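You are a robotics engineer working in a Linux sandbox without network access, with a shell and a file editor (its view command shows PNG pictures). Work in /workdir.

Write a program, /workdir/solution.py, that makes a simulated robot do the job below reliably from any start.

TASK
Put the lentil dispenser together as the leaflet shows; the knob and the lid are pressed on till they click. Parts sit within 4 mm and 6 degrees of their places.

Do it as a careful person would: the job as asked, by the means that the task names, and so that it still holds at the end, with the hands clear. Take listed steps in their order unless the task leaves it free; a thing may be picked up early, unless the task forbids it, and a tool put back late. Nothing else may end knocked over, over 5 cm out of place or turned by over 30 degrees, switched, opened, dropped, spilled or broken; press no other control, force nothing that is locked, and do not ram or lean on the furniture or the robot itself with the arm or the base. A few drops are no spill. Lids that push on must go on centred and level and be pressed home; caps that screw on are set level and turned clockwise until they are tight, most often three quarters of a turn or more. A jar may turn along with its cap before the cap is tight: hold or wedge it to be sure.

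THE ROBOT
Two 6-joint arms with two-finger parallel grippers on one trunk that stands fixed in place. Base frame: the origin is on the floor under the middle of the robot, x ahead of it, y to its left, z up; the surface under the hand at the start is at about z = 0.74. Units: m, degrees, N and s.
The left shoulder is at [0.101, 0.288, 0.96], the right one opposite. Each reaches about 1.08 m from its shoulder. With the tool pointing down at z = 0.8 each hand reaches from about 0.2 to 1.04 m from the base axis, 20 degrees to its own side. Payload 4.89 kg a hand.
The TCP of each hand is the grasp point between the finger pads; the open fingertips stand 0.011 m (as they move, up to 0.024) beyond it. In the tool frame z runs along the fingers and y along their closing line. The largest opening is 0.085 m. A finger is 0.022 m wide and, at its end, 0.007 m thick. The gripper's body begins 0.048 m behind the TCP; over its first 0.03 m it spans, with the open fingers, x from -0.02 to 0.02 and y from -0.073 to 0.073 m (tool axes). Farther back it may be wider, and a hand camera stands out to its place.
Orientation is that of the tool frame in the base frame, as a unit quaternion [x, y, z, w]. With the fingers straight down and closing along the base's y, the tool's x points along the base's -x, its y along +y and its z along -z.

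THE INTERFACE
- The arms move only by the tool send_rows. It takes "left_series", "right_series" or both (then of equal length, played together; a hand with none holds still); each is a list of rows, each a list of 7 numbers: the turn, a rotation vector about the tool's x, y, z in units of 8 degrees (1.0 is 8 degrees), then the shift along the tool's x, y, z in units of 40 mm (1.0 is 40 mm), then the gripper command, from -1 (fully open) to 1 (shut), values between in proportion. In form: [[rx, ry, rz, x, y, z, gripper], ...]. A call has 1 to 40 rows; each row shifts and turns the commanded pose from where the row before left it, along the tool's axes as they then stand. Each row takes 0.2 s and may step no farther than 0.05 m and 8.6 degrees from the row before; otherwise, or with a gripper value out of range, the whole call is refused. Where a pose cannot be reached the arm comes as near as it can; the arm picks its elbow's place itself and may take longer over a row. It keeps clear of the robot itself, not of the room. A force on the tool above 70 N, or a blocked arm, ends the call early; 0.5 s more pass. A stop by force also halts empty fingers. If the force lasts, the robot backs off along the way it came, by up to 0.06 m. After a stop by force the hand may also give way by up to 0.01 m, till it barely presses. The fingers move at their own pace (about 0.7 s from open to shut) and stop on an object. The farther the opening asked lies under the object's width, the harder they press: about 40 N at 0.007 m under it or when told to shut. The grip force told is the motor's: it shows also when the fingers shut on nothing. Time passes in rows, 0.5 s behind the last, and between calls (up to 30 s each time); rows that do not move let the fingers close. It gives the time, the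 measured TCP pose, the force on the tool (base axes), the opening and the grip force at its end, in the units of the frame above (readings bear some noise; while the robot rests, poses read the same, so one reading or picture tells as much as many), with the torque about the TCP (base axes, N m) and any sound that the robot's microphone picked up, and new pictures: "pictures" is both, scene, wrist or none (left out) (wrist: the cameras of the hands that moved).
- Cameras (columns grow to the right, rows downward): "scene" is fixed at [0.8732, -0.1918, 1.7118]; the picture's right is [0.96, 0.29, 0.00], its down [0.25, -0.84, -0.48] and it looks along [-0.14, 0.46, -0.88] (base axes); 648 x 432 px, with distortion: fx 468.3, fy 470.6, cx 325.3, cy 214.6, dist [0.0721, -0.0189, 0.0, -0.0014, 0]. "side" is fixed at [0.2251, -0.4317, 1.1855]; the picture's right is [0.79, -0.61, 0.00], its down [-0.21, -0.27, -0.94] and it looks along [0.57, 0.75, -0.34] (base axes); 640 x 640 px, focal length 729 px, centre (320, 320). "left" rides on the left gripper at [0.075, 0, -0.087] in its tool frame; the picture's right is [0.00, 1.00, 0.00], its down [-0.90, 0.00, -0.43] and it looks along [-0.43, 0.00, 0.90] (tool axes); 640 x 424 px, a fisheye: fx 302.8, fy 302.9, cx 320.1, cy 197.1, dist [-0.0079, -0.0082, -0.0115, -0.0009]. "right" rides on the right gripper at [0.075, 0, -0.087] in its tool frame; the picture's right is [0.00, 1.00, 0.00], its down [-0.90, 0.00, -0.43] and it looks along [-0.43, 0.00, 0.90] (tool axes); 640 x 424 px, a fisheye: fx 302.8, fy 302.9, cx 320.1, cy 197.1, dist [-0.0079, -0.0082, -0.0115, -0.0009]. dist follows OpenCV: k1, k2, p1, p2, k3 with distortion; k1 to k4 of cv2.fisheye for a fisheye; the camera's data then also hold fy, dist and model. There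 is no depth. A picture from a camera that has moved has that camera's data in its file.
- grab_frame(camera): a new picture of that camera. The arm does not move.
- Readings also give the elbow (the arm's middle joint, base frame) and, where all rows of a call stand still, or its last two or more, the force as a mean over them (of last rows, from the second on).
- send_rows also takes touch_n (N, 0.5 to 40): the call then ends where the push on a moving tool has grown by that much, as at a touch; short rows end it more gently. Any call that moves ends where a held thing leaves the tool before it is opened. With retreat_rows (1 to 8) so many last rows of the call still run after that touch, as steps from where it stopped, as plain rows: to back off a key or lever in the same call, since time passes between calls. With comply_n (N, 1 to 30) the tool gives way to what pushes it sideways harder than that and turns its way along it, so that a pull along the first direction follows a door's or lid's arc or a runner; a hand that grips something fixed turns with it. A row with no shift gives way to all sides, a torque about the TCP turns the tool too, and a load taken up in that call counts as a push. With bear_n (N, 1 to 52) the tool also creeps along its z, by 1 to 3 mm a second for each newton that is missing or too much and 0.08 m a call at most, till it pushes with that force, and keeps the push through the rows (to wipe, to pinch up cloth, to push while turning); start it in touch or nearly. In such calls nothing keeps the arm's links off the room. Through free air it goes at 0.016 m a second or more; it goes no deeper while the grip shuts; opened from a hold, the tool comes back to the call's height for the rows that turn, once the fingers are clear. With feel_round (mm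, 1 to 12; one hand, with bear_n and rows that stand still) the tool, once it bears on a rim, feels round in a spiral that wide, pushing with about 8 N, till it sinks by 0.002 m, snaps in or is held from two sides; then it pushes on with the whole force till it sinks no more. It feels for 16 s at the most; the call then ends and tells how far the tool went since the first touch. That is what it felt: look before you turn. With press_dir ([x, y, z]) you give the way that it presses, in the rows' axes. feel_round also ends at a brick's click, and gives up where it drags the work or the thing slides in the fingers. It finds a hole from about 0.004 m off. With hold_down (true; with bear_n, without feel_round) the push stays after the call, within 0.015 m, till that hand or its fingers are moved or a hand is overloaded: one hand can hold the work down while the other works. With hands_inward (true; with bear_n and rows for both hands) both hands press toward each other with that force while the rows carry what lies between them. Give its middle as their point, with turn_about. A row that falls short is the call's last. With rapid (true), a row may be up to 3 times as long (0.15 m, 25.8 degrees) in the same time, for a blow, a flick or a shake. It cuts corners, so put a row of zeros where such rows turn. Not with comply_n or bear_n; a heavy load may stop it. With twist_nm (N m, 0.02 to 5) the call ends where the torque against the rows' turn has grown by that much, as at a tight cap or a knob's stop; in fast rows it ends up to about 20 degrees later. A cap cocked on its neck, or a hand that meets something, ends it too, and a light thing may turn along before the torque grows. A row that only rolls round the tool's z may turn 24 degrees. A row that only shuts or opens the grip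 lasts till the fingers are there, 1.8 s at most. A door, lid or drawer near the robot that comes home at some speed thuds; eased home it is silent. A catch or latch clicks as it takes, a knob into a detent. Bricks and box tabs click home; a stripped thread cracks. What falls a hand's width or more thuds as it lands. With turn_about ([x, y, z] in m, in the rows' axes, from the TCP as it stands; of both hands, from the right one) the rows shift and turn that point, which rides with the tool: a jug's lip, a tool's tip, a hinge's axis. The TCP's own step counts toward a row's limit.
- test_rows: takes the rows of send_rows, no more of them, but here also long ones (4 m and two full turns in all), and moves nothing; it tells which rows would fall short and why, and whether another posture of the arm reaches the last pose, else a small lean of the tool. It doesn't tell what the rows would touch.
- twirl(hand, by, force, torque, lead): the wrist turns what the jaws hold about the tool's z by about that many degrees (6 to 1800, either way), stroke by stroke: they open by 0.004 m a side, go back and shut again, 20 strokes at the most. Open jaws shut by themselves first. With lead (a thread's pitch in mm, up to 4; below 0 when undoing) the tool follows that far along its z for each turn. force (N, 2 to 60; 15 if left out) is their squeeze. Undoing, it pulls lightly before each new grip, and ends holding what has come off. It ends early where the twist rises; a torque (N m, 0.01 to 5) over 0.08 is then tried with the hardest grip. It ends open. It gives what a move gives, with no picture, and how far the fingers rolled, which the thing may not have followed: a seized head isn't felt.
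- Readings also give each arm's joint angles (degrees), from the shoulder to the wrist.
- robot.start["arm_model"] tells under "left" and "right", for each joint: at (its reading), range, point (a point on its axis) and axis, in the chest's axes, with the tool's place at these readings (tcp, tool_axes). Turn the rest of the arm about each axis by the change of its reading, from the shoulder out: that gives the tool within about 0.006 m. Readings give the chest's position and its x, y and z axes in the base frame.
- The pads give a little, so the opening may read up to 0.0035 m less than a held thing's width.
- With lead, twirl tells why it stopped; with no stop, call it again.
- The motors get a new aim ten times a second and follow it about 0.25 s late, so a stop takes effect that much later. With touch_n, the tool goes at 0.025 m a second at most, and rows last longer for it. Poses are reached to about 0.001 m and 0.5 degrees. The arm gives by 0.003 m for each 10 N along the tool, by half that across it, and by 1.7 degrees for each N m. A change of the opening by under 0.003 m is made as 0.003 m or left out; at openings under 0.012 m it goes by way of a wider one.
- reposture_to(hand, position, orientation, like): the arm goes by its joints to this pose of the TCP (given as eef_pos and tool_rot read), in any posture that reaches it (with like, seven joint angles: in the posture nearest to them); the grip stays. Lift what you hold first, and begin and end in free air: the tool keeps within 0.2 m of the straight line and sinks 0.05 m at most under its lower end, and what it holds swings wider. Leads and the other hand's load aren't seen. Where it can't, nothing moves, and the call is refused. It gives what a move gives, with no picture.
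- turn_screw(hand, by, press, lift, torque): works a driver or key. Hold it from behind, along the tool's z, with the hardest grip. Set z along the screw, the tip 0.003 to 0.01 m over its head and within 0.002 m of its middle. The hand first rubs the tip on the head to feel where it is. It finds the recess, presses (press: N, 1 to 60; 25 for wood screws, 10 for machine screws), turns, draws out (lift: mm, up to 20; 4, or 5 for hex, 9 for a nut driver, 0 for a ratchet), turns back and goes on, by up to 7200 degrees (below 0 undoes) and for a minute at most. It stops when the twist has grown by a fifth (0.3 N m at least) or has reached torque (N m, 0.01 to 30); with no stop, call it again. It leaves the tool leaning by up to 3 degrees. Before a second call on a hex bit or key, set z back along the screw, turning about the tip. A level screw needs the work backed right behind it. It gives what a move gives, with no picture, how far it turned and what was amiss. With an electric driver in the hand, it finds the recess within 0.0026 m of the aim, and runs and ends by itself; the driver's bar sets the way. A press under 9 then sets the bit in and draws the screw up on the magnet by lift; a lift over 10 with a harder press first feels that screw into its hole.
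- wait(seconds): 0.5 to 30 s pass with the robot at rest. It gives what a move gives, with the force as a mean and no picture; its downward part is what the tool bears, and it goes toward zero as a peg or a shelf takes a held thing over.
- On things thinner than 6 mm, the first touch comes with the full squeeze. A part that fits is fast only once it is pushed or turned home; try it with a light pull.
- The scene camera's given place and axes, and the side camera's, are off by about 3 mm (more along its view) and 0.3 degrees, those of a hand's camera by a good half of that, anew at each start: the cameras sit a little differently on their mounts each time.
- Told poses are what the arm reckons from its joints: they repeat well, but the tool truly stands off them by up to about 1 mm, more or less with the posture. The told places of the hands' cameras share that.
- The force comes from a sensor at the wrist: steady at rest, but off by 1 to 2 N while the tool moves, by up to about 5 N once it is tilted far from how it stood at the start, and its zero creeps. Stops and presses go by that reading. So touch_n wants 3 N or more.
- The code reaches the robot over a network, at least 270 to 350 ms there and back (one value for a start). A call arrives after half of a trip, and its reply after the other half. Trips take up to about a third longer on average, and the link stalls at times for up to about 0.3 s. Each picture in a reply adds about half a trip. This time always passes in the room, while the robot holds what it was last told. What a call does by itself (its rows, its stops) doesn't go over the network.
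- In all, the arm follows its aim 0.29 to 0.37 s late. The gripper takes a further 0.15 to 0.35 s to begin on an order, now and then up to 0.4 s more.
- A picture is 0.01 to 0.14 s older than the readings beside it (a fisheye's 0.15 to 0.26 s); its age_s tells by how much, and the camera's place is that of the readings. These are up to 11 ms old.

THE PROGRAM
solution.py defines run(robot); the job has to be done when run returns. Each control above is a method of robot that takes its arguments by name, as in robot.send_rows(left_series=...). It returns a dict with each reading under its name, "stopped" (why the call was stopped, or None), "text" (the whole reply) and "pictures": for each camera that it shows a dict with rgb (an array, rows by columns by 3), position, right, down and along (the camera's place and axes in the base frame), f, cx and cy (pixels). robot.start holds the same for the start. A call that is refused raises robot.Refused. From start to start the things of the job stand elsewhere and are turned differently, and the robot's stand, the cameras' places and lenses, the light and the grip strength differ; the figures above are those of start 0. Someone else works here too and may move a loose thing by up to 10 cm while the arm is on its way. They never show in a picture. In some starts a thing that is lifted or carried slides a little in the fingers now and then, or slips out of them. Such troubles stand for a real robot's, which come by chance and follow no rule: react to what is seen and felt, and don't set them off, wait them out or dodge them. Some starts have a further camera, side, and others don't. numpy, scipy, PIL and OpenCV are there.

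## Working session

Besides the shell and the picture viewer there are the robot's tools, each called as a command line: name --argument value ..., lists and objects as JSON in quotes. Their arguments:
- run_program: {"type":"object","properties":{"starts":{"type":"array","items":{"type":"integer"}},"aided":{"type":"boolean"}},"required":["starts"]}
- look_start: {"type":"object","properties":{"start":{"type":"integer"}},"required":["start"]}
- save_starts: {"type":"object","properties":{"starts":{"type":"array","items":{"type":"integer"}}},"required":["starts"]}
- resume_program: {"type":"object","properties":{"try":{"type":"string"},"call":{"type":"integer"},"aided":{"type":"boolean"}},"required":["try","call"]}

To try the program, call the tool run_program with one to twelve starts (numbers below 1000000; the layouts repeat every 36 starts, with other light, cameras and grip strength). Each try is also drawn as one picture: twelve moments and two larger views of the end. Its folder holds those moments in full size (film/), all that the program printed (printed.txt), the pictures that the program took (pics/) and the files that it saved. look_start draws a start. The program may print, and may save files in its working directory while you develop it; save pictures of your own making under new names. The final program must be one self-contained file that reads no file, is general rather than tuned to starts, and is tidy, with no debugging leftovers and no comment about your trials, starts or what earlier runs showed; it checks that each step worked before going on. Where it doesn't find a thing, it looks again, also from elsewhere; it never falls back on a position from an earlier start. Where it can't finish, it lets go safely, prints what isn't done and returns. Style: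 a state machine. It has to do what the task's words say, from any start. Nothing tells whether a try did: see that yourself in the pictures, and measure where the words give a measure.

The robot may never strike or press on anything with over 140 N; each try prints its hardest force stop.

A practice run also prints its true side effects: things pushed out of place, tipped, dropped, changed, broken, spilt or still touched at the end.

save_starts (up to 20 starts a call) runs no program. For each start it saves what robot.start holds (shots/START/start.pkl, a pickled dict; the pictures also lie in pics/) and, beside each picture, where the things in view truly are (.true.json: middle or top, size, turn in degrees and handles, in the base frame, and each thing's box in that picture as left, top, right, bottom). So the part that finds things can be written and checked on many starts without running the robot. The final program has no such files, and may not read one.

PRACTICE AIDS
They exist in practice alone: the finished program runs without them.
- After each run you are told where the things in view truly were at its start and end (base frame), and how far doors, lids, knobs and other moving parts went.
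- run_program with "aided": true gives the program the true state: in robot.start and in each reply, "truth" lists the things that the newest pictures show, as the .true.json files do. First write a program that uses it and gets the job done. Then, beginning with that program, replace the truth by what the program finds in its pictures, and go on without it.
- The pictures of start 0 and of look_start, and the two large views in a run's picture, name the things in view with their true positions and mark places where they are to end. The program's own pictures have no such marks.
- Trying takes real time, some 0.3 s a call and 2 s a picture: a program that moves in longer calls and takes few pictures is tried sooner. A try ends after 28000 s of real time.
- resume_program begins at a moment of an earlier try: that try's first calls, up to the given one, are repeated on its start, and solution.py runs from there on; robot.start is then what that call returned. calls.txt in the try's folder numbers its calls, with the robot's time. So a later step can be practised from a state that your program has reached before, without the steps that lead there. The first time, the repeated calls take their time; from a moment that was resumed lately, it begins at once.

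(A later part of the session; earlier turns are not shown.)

View /workdir/tmp/v.png

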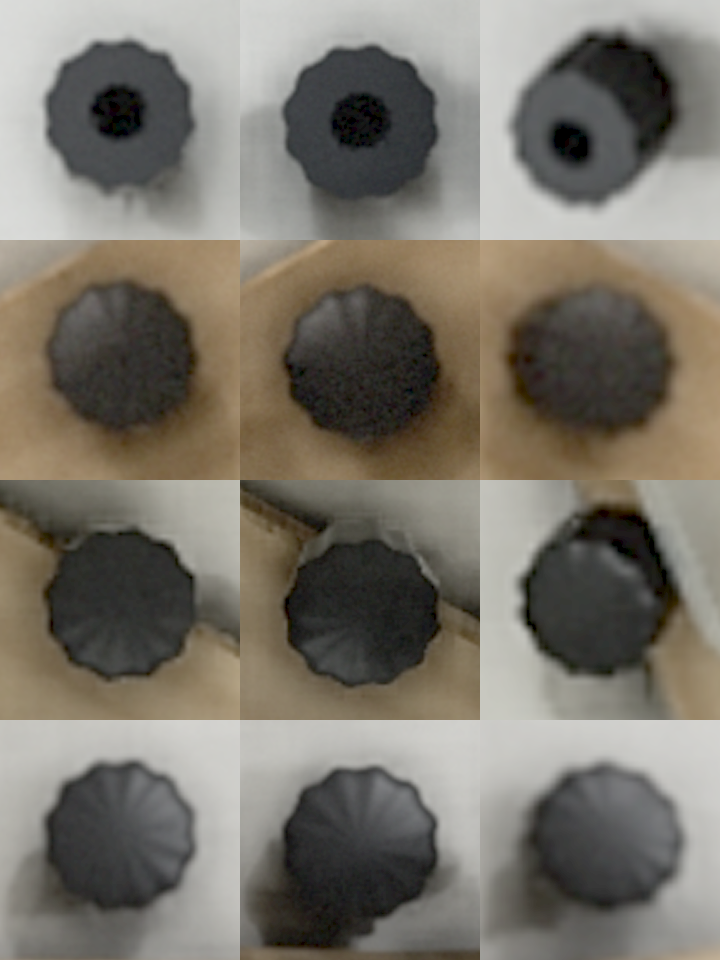

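```bash
cd /workdir; wc -l src/*.py; cat build.sh; cat src/a_base.py src/b_shapes.py
```

```text
  102 src/a_base.py
  383 src/b_shapes.py
  168 src/c_arm.py
  379 src/d_vision.py
  248 src/e_world.py
  341 src/f_plan.py
  487 src/g_job.py
 2108 total
#!/bin/bash
# usage: build.sh [extra dev file appended]
cd /workdir; cat src/*.py > tmp/prog.py; cat tmp/prog.py "$@" > solution.py; python3 -m py_compile solution.py && wc -l solution.py
"""Assembles the lentil dispenser in the order of its leaflet.

The parts are found by matching their 3-D shapes to the hand cameras' pictures.
Grasps and paths are planned against those shapes, and a state machine takes
each part through look, grasp, carry, seat and check.
"""
import re
from collections import Counter
from copy import copy
from dataclasses import dataclass, field
from functools import cached_property, lru_cache
from itertools import islice, product, starmap

import cv2
import numpy as np
from scipy.spatial.transform import Rotation
from scipy.stats import qmc

MM = 0.001
X, Y, Z = np.eye(3)


# ---------------------------------------------------------------- geometry

def dot(a, b):
    return np.einsum('...i,...i->...', a, b)


def norm(v):
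    return np.sqrt(dot(v, v))


def unit(v):
    return v / np.maximum(norm(v), 1e-12)[..., None]


def pose(position=(0, 0, 0), rotation=np.eye(3)):
    T = np.eye(4)
    T[:3, :3], T[:3, 3] = rotation, position
    return T


def shift(x=0.0, y=0.0, z=0.0):
    return pose((x, y, z))


def turn(axis, degrees):
    return pose(rotation=Rotation.from_rotvec(np.radians(degrees) * unit(np.asarray(axis, float))).as_matrix())


def inverse(T):
    return pose(-T[:3, :3].T @ T[:3, 3], T[:3, :3].T)


def apply(T, points):
    return np.asarray(points) @ T[:3, :3].T + T[:3, 3]


def moved(T, step):
    """T shifted by a step given in the base frame."""
    return pose(T[:3, 3] + step, T[:3, :3])


def twisted(T, twist):
    """T shifted and turned along its own axes; twist is (x, y, z, rx, ry, rz) in m and rad."""
    return T @ pose(twist[:3], Rotation.from_rotvec(twist[3:]).as_matrix())


def twist_between(A, B):
    D = inverse(A) @ B
    return np.r_[D[:3, 3], Rotation.from_matrix(D[:3, :3]).as_rotvec()]


def distance(A, B):
    return float(norm(A[:3, 3] - B[:3, 3]))


def angle(A, B):
    return float(np.degrees(norm(twist_between(A, B)[3:])))


def angle_between(a, b):
    return float(np.degrees(np.arccos(np.clip(unit(a) @ unit(b), -1, 1))))


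def heading(v):
    return float(np.degrees(np.arctan2(v[1], v[0])))


def align(a, b):
    """The least turn that takes direction a to direction b."""
    axis = np.cross(a, b)
    return turn(axis if norm(axis) > 1e-9 else np.cross(a, [0.6, 0.64, 0.48]), angle_between(a, b))


def spread(x, y, z, rx, ry, rz):
    """Standard deviations of a pose, from mm and degrees."""
    return np.r_[np.array([x, y, z]) * MM, np.radians([rx, ry, rz])]


def wrapped(degrees):
    return (degrees + 180) % 360 - 180


# ------------------------------------------------- shapes (sizes are in mm)

def rect(width, depth, z, radius=0.0, x=0.0, y=0.0):
    """A ring of points round a rectangle, counter-clockwise, its corners rounded if asked."""
    points = []
    for k, (sx, sy) in enumerate(((1, 1), (-1, 1), (-1, -1), (1, -1))):
        for a in np.radians(90 * k + np.linspace(0, 90, 5)) if radius else [0.0]:
            points.append((x + sx * (width / 2 - radius) + radius * np.cos(a),
                           y + sy * (depth / 2 - radius) + radius * np.sin(a), z))
    return np.array(points)


def squares(*levels, x=0.0):
    return [rect(width, width, z, x=x) for width, z in levels]


def circles(*levels, count=32):
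    a = np.arange(count) * 2 * np.pi / count
    return [np.c_[r * np.cos(a), r * np.sin(a), np.full(count, z)] for r, z in levels]


def doubled(half):
    """A ring from one half of it."""
    return np.vstack([half, np.multiply(half, (-1, -1, 1))])


def solid(*rings):
    """The skin through these rings, closed at both ends."""
    first, last = (np.tile(ring.mean(0), (len(ring), 1)) for ring in (rings[0], rings[-1]))
    return [first, *rings, last]


def tube(*rings):
    return [*rings, rings[0]]


class Mesh:
    """Faces and edges of skins, each a list of rings that runs up the outside and down the inside."""

    def __init__(self, skins, clear=()):
        quads, edges, beside = [], [], []
        for index, skin in enumerate([*skins, *clear]):
            a = np.array(skin) * MM
            b = np.roll(a, -1, axis=1)
            quad = np.stack([a[:-1], b[:-1], b[1:], a[1:]], axis=2)
            normal = unit(np.cross(quad[:, :, 2] - quad[:, :, 0], quad[:, :, 3] - quad[:, :, 1]) * 1e6)
            for i in range(0 if np.allclose(a[0], a[-1]) else 1, len(a) - 1):
                edges.append(np.stack([a[i], b[i]], axis=1))
                beside.append(np.stack([normal[i - 1], normal[i]], axis=1))
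            edges.append(np.stack([a[:-1], a[1:]], axis=2).reshape(-1, 2, 3))
            beside.append(np.stack([np.roll(normal, 1, axis=1), normal], axis=2).reshape(-1, 2, 3))
            if index < len(skins):
                quads.append(quad.reshape(-1, 4, 3))
        quads, edges, beside = np.vstack(quads), np.vstack(edges), np.vstack(beside)
        triangles = np.vstack([quads[:, [0, 1, 2]], quads[:, [0, 2, 3]]])
        area = norm(np.cross(triangles[:, 1] - triangles[:, 0], triangles[:, 2] - triangles[:, 0]))
        self.triangles = triangles[area > 1e-10]
        real = (norm(edges[:, 1] - edges[:, 0]) > 0.8 * MM) & (norm(beside).min(1) > 0.5)
        self.edges, self.beside = edges[real], beside[real]
        self.crease = dot(self.beside[:, 0], self.beside[:, 1]) < 0.88
        self.corners = np.unique(self.edges.reshape(-1, 3), axis=0)
        self.centre = (self.corners.min(0) + self.corners.max(0)) / 2
        self.radius = norm(self.corners - self.centre).max()

    def depth(self, eye, points):
        """For the ray from the eye to each point, the share of it that lies before the first face."""
        a, b, c = np.moveaxis(self.triangles - eye, 1, 0)
        duals = np.stack([np.cross(b, c), np.cross(c, a), np.cross(a, b)])
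        volume = dot(a, duals[0])
        facing = volume < -1e-13
        duals = (duals[:, facing] / volume[facing, None]).astype(np.float32)
        u, v, w = (points - eye).astype(np.float32) @ duals.transpose(0, 2, 1)
        return 1 / np.where((u >= 0) & (v >= 0) & (w >= 0), u + v + w, 0).max(1, initial=1e-9)

    def hides(self, eye, points):
        return (1 - self.depth(eye, points)) * norm(points - eye) > 0.4 * MM

    def contour(self, eye, step):
        """Points, a step apart, and directions of the edges that show from the eye."""
        facing = dot(self.beside, (eye - self.edges[:, 0])[:, None]) > 0
        edges = self.edges[(facing[:, 0] != facing[:, 1]) | (self.crease & facing[:, 0])]
        along = edges[:, 1] - edges[:, 0]
        ends = np.cumsum(norm(along))
        marks = np.arange(step / 2, ends[-1], step)
        k = np.searchsorted(ends, marks)
        directions = unit(along[k])
        points = edges[k, 1] - directions * (ends[k] - marks)[:, None]
        shown = ~self.hides(eye, points)
        return points[shown], directions[shown]


class Blocks:
    """Boxes with rounded upright edges: the stand-ins for things when room is checked."""

    def __init__(self, frames, sizes):
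        self.frames, self.sizes = np.reshape(frames, (-1, 4, 4)), np.reshape(sizes, (-1, 4))

    def __add__(self, other):
        return Blocks(np.vstack([self.frames, other.frames]), np.vstack([self.sizes, other.sizes]))

    def at(self, T):
        return Blocks(T @ self.frames, self.sizes)

    def grown(self, by):
        return Blocks(self.frames, self.sizes + by)

    def gaps(self, points, which=slice(None)):
        """The distance from each block to each point, below zero inside."""
        frames, sizes = self.frames[which], self.sizes[which, None]
        q = np.abs((points - frames[:, None, :3, 3]) @ frames[:, :3, :3]) - sizes[..., :3]
        rounding = sizes[..., 3]
        return outside(outside(q[..., 0] + rounding, q[..., 1] + rounding) - rounding, q[..., 2])

    def room(self, points, enough=0.03):
        """The least distance to any of the points, up to what is enough."""
        low, high = points.min(0), points.max(0)
        near = self.gaps((low + high)[None] / 2)[:, 0] < norm(high - low) / 2 + enough
        return float(self.gaps(points, near).min(initial=enough))

    def surface(self, step):
        """Points all over the blocks, about a step apart."""
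        clouds = []
        for frame, size in zip(self.frames, self.sizes):
            half, rounding = size[:3], size[3]
            grid = np.stack(np.meshgrid(*(np.linspace(-h, h, int(2 * h / step) + 2) for h in half)), -1)
            points = grid[(np.abs(grid) > half - 1e-9).any(-1)]
            core = np.clip(points[:, :2], rounding - half[:2], half[:2] - rounding)
            rim = points[:, :2] - core
            points[:, :2] = core + unit(rim) * np.minimum(norm(rim), rounding)[:, None]
            clouds.append(apply(frame, points))
        return np.vstack(clouds)

    def mesh(self):
        return Mesh([solid(*(apply(frame, rect(2 * x, 2 * y, z)) / MM for z in (-h, h)))
                     for frame, (x, y, h, _) in zip(self.frames, self.sizes)])


def outside(a, b):
    return np.hypot(np.maximum(a, 0), np.maximum(b, 0)) + np.minimum(np.maximum(a, b), 0)


def block(width, depth, low, high, radius=0.0, x=0.0, y=0.0):
    return Blocks(shift(x * MM, y * MM, (low + high) / 2 * MM),
                  np.array([width / 2, depth / 2, (high - low) / 2, radius]) * MM)


def drum(radius, low, high):
    return block(2 * radius, 2 * radius, low, high, radius)


def pair(blocks):
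    return blocks + blocks.at(turn(Z, 180))


def spins(count):
    return np.array([turn(Z, 360 * k / count) for k in range(count)])


def flip(height):
    """Turning a part end for end about this height."""
    return shift(z=2 * height * MM) @ turn(X, 180)


@dataclass
class Pinch:
    """A way to hold a part: the point between the pads, their line, and how far the tips reach past it."""
    point: tuple
    line: np.ndarray
    width: float
    depths: tuple
    cost: float = 0.0


@dataclass(eq=False)
class Shape:
    mesh: Mesh
    blocks: Blocks
    tone: str
    ups: tuple = (Z,)           # the directions in the part that can point up when it rests
    turns: np.ndarray = field(default_factory=lambda: spins(1))     # the motions that leave it looking the same
    pinches: tuple = ()
    doubles: tuple = ()         # the motions that leave it looking nearly the same

    @cached_property
    def points(self):
        return self.blocks.surface(8 * MM)

    def resting(self, up):
        """Its pose on the plane z = 0 with this direction up, its middle over the origin."""
        T = align(up, Z)
        x, y, _ = apply(T, self.mesh.centre)
        return shift(-x, -y, -apply(T, self.mesh.corners)[:, 2].min()) @ T


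def foot_shape():
    skins = [solid(rect(152, 116, 0, 14), rect(152, 116, 13.5, 14))]
    for side in (1, -1):
        skins.append(solid(*squares((22, 13.5), (22, 32), (14.6, 32), (10.8, 29.3), (10.8, 14), x=58 * side)))
        skins.append(solid(rect(60, 2.5, 13.5, y=43.7 * side), rect(60, 2.5, 17.5, y=43.7 * side)))
    blocks = block(152, 116, 0, 14, 14) + pair(block(22, 22, 14, 32, x=58) + block(60, 2.5, 14, 17.5, y=43.7))
    return Shape(Mesh(skins), blocks, 'pale', (Z,), spins(2), (Pinch((58, 0, 26), X, 22, (10,)),))


def tray_shape():
    dish = solid(rect(91, 78.6, 0, 6), rect(92, 80, 13, 6), rect(86, 74, 13, 3), rect(85, 73, 4, 3))
    ring = tube(*circles((28.5, 4), (28.5, 6.6), (27.8, 6.6), (26, 4)))
    return Shape(Mesh([dish, ring]), block(92, 80, 0, 13, 6), 'dark', (Z, -Z), spins(2),
                 (Pinch((0, 0, 9), Y, 80, (3.5, 0)),))


def cup_shape():
    mesh = Mesh([solid(*circles((23.4, 0), (27, 42), (25, 42), (21.6, 2)))])
    return Shape(mesh, drum(25.2, 0, 21) + drum(27, 21, 42), 'steel', (Z, -Z, X - 0.086 * Z), spins(24),
                 (Pinch((0, 0, 36), Y, 54, (12, 6)), Pinch((0, 0, 24), Y, 52, (10,), 2.0)), (flip(21),))


def post_shape():
    mesh = Mesh([solid(*squares((7.6, 0), (10, 1.2), (10, 82.8), (7.6, 84)))])
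    turns = np.vstack([spins(4), spins(4) @ flip(42)])
    return Shape(mesh, block(10, 10, 0, 84), 'steel', (Z, X), turns,
                 (Pinch((0, 0, 68), Y, 10, (12,)), Pinch((0, 0, 58), Y, 10, (3, -1.5), 1.0)))


def bridge_shape():
    def outline(z):
        return doubled([(x, y, z) for x, y in ((31.6, -31.6), (31.6, -12.6), (70, -12.6),
                                               (70, 12.6), (31.6, 12.6), (31.6, 31.6))])

    def window(width, z):
        return doubled([(width / 2, y, z) for y in (-width / 2, -12, -11, 11, 12, width / 2)])

    skins = [tube(outline(14), outline(20), window(48, 20), window(45.2, 18.5), window(45.2, 14))]
    for side in (1, -1):
        skins.append(solid(*squares((10.8, 13.9), (10.8, 2.7), (14.6, 0), (22, 0), (22, 14), x=58 * side)))
    blocks = block(63.3, 63.3, 14, 20) + block(140, 25.2, 14, 20) + pair(block(22, 22, 0, 14, x=58))
    return Shape(Mesh(skins), blocks, 'pale', (Z, -Z, Y + 0.9 * Z), spins(2),
                 (Pinch((0, 0, 17), Y, 63.3, (8, 4)), Pinch((0, 30, 17), X, 63.3, (7, 3, 0), 1.5),
                  Pinch((50, 0, 17), Y, 25.2, (8, 4), 1.5)))


def housing_shape():
    def wall(width, z=None):
        slotted = ((-width / 2, 62), (-7.35, 62), (-4.42, 57), (-4.4, 34.8),
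                   (4.4, 34.8), (4.42, 57), (7.35, 62), (width / 2, 62))
        return doubled([(x, -width / 2, top if z is None else z) for x, top in slotted])

    mesh = Mesh([tube(wall(40, 0), wall(44.6, 2.5), wall(44.6, 12), wall(56, 12), wall(56),
                      wall(50), wall(50, 14), wall(38, 14), wall(38, 0))])
    return Shape(mesh, block(44.6, 44.6, 0, 12) + block(56, 56, 12, 62), 'steel', (Z, -Z, X, Y), spins(2),
                 (Pinch((0, 0, 48), X, 56, (12,)), Pinch((0, 0, 48), Y, 56, (12,), 0.3),
                  Pinch((0, 0, 34), X, 56, (4, -8), 1.0), Pinch((0, 0, 34), Y, 56, (4, -8), 1.3)), (turn(Z, 90),))


def wheel_shape():
    def star(z):
        paddle = np.array([(6.7, -1.15, z), (20.8, -1.15, z), (20.8, 1.15, z), (6.7, 1.15, z)])
        return np.vstack([apply(T, paddle) for T in spins(6)])

    axle = circles((3, -38), (4, -37), (4, 23), (7.3, 23), (7.3, 25.8), (4, 25.8), (4, 37), (3, 38), count=16)
    return Shape(Mesh([solid(star(-29.1), star(16.6)), solid(*axle)]), drum(19, -29, 17) + drum(4, -38, 38),
                 'red', (Y,), spins(6), (Pinch((0, 0, 0), Z, 76, (9,)),), (flip(-6.25),))


def knob_shape():
    mesh = Mesh([solid(*circles((4.2, 14), (4.2, 2), (5.5, 0), (13.4, 0), (13.4, 19.2), (12.6, 20), count=24))])
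    return Shape(mesh, drum(14, 0, 20), 'dark', (Z, -Z, X), spins(24),
                 (Pinch((0, 0, 15), Y, 27.5, (5, 2)), Pinch((0, 0, 5), Y, 27.5, (5, 2), 1.0)), (flip(10),))


def canister_shape():
    base = tube(rect(67.5, 67.5, 0, 6), rect(67.5, 67.5, 8, 6), rect(76.6, 76.6, 8, 13), rect(76.6, 76.6, 10.4, 13),
                *(rect(width, width, z, 0.01) for width, z in ((47.4, 10.4), (47.4, 8), (57, 8), (61, 0))))
    walls = [rect(76, 76, 10.4, 12.5), rect(76, 76, 76, 12.5), rect(72, 72, 76, 10.5), rect(72, 72, 10.4, 10.5)]
    return Shape(Mesh([base], [walls]), block(67.5, 67.5, 0, 8, 6) + block(76, 76, 8, 76, 12), 'clear',
                 (Z, -Z, X), spins(4), (Pinch((0, 0, 62), Y, 76, (10,)), Pinch((0, 0, 40), Y, 76, (-12,), 1.0)))


def lid_shape():
    plate = solid(rect(67, 67, 0, 6), rect(71, 71, 2, 7), rect(71, 71, 6, 7), rect(77, 77, 6, 9), rect(77, 77, 9, 9))
    handle = solid(*circles((12, 9), (12, 26), (11, 27), count=24))
    return Shape(Mesh([plate, handle]), block(71, 71, 0, 6, 7) + block(77, 77, 6, 9, 9) + drum(12, 9, 27), 'dark',
                 (Z, -Z), spins(4), tuple(Pinch((0, 0, 21), T[:3, 1], 24, (8, 4)) for T in spins(16)[:4]))


def board_shape():
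    skins, blocks = [solid(rect(300, 770, -16, 7), rect(300, 770, 0, 7))], block(300, 770, -16, 0)
    for place in HOLDERS:
        x, y, _ = place[:3, 3] / MM
        levels = (21.6, 0), (21.6, 20.6), (14.4, 20.6), (10.8, 18), (10.8, 1)
        skins.append(solid(*(rect(width, width, z, x=x, y=y) for width, z in levels)))
        blocks += block(22, 22, 0, 21, x=x, y=y)
    return Shape(Mesh(skins), blocks, 'wood')


def leaflet_shape():
    """The sheet on its easel, from the middle of its lower edge."""
    sheet = [apply(SHEET_LEAN, ring) for ring in solid(rect(2, 420, 0, x=1), rect(2, 420, 302, x=1))]
    return Shape(Mesh([sheet]), block(30, 420, 0, 305, x=13).at(SHEET_LEAN) + block(170, 420, 0, 20, x=85), 'pale')


def pads_shape():
    """The finger pads of the open gripper, in the tool frame: rubber on a grey backing."""
    def outline(y):
        return apply(turn(X, 90), np.vstack([rect(21, 37, y, 4.1, y=-7.7)[:10], rect(21, 37, y, y=-7.5)[2:]]))

    layers = [solid(outline(inner), outline(outer)) for inner, outer in ((42.8, 44.2), (44.21, 49.8))]
    return Shape(Mesh([[apply(T, ring) for ring in layer] for T in spins(2) for layer in layers]), None, 'steel')


SHEET_LEAN = turn(Y, 28.5)
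HOLDERS = [shift(-75 * MM, y * MM) for y in (135, 195)]     # where the board has sockets for the loose posts
BOARD, LEAFLET, PADS = board_shape(), leaflet_shape(), pads_shape()
SHAPES = dict(foot=foot_shape(), tray=tray_shape(), cup=cup_shape(), post=post_shape(), bridge=bridge_shape(),
              housing=housing_shape(), wheel=wheel_shape(), knob=knob_shape(), canister=canister_shape(),
              lid=lid_shape())


@dataclass
class Seat:
    """Where a part belongs: on which part, how it lies there, and the way that it goes in."""
    carrier: str
    place: np.ndarray           # its pose in the carrier's frame
    travel: float               # how far it sinks in, in mm
    way: tuple = (0, 0, -1)     # in the carrier's frame
    clicks: bool = False


SEATS = {       # in the leaflet's order; the knob's side is -y
    'tray': Seat('foot', shift(z=14 * MM), 18),
    'cup': Seat('tray', shift(z=4 * MM), 9),
    'first post': Seat('foot', shift(-58 * MM, 0, 14 * MM), 18),
    'second post': Seat('foot', shift(58 * MM, 0, 14 * MM), 18),
    'bridge': Seat('foot', shift(z=84 * MM), 14),
    'housing': Seat('bridge', shift(z=8 * MM), 12),
    'wheel': Seat('housing', shift(0, -6.2 * MM, 39 * MM) @ turn(X, 90), 44),
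    'knob': Seat('housing', shift(0, -30.5 * MM, 39 * MM) @ turn(X, 90), 14, (0, 1, 0), clicks=True),
    'canister': Seat('housing', shift(z=54 * MM), 8),
    'lid': Seat('canister', shift(z=70 * MM), 6, clicks=True),
}

HEAD = ('bridge', 'housing', 'wheel', 'knob', 'canister', 'lid')       # what the posts bear
LEANS = ((0, 0), (-3, -3), (-3.5, -10), (0, -6.5), (3.5, 3.5))          # in which posts and head can come to rest


def leaning(posts, head):
    """The head's motion in the foot's frame when, by the play in the sockets, the posts and it lean back so far."""
    return shift(z=14 * MM) @ turn(X, -posts) @ shift(z=84 * MM) @ turn(X, posts - head) @ shift(z=-98 * MM)


OPEN = 85 * MM


def finger_swing(gap):
    """The angle of the parallel links that carry a finger."""
    return np.degrees(np.arcsin((gap / MM / 2 - 5) / 57.15))


def tip_reach(gap):
    """How far the fingertips stand beyond the TCP: they swing forward as they close."""
    return (57.15 * np.cos(np.radians(finger_swing(gap))) - 32.1) * MM


@lru_cache(maxsize=None)
def gripper(gap_mm):
    """The gripper at this opening, in the tool frame: its blocks, points all over it, and its mesh."""
    h, e, swing = gap_mm / 2, tip_reach(gap_mm * MM) / MM, turn(X, -finger_swing(gap_mm * MM))
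    pads = pair(block(22, 38, h, h + 7.5, 4, y=e - 19).at(turn(X, 90)))
    links = pair(block(16, 13, e - 50, e - 18, y=h + 8.5) + block(26, 28, e - 60, e - 42, y=h + 17)
                 + block(39, 13, -6, 63).at(shift(0, 12.7 * MM, -79 * MM) @ swing)
                 + block(28, 13, -12, 63).at(shift(0, 30.6 * MM, -86 * MM) @ swing))
    palm = block(40, 76, -95, -55) + drum(38, -142, -65)
    drive = pair(block(28, 36, -100, -70, y=55))
    camera = block(46, 44, -124, -76, x=81) + block(30, 30, -142, -110, x=50) + block(30, 30, -155, -125, x=-50)
    wrist = drum(45, -300, -142)
    points = np.vstack([pads.surface(4 * MM), links.surface(8 * MM), (palm + drive + camera).surface(12 * MM),
                        wrist.surface(25 * MM)])
    return pads + links + palm + drive + camera + wrist, points, (pads + links + palm + drive).mesh()


def gripper_at(gap):
    return gripper(int(round(gap / MM)))
```

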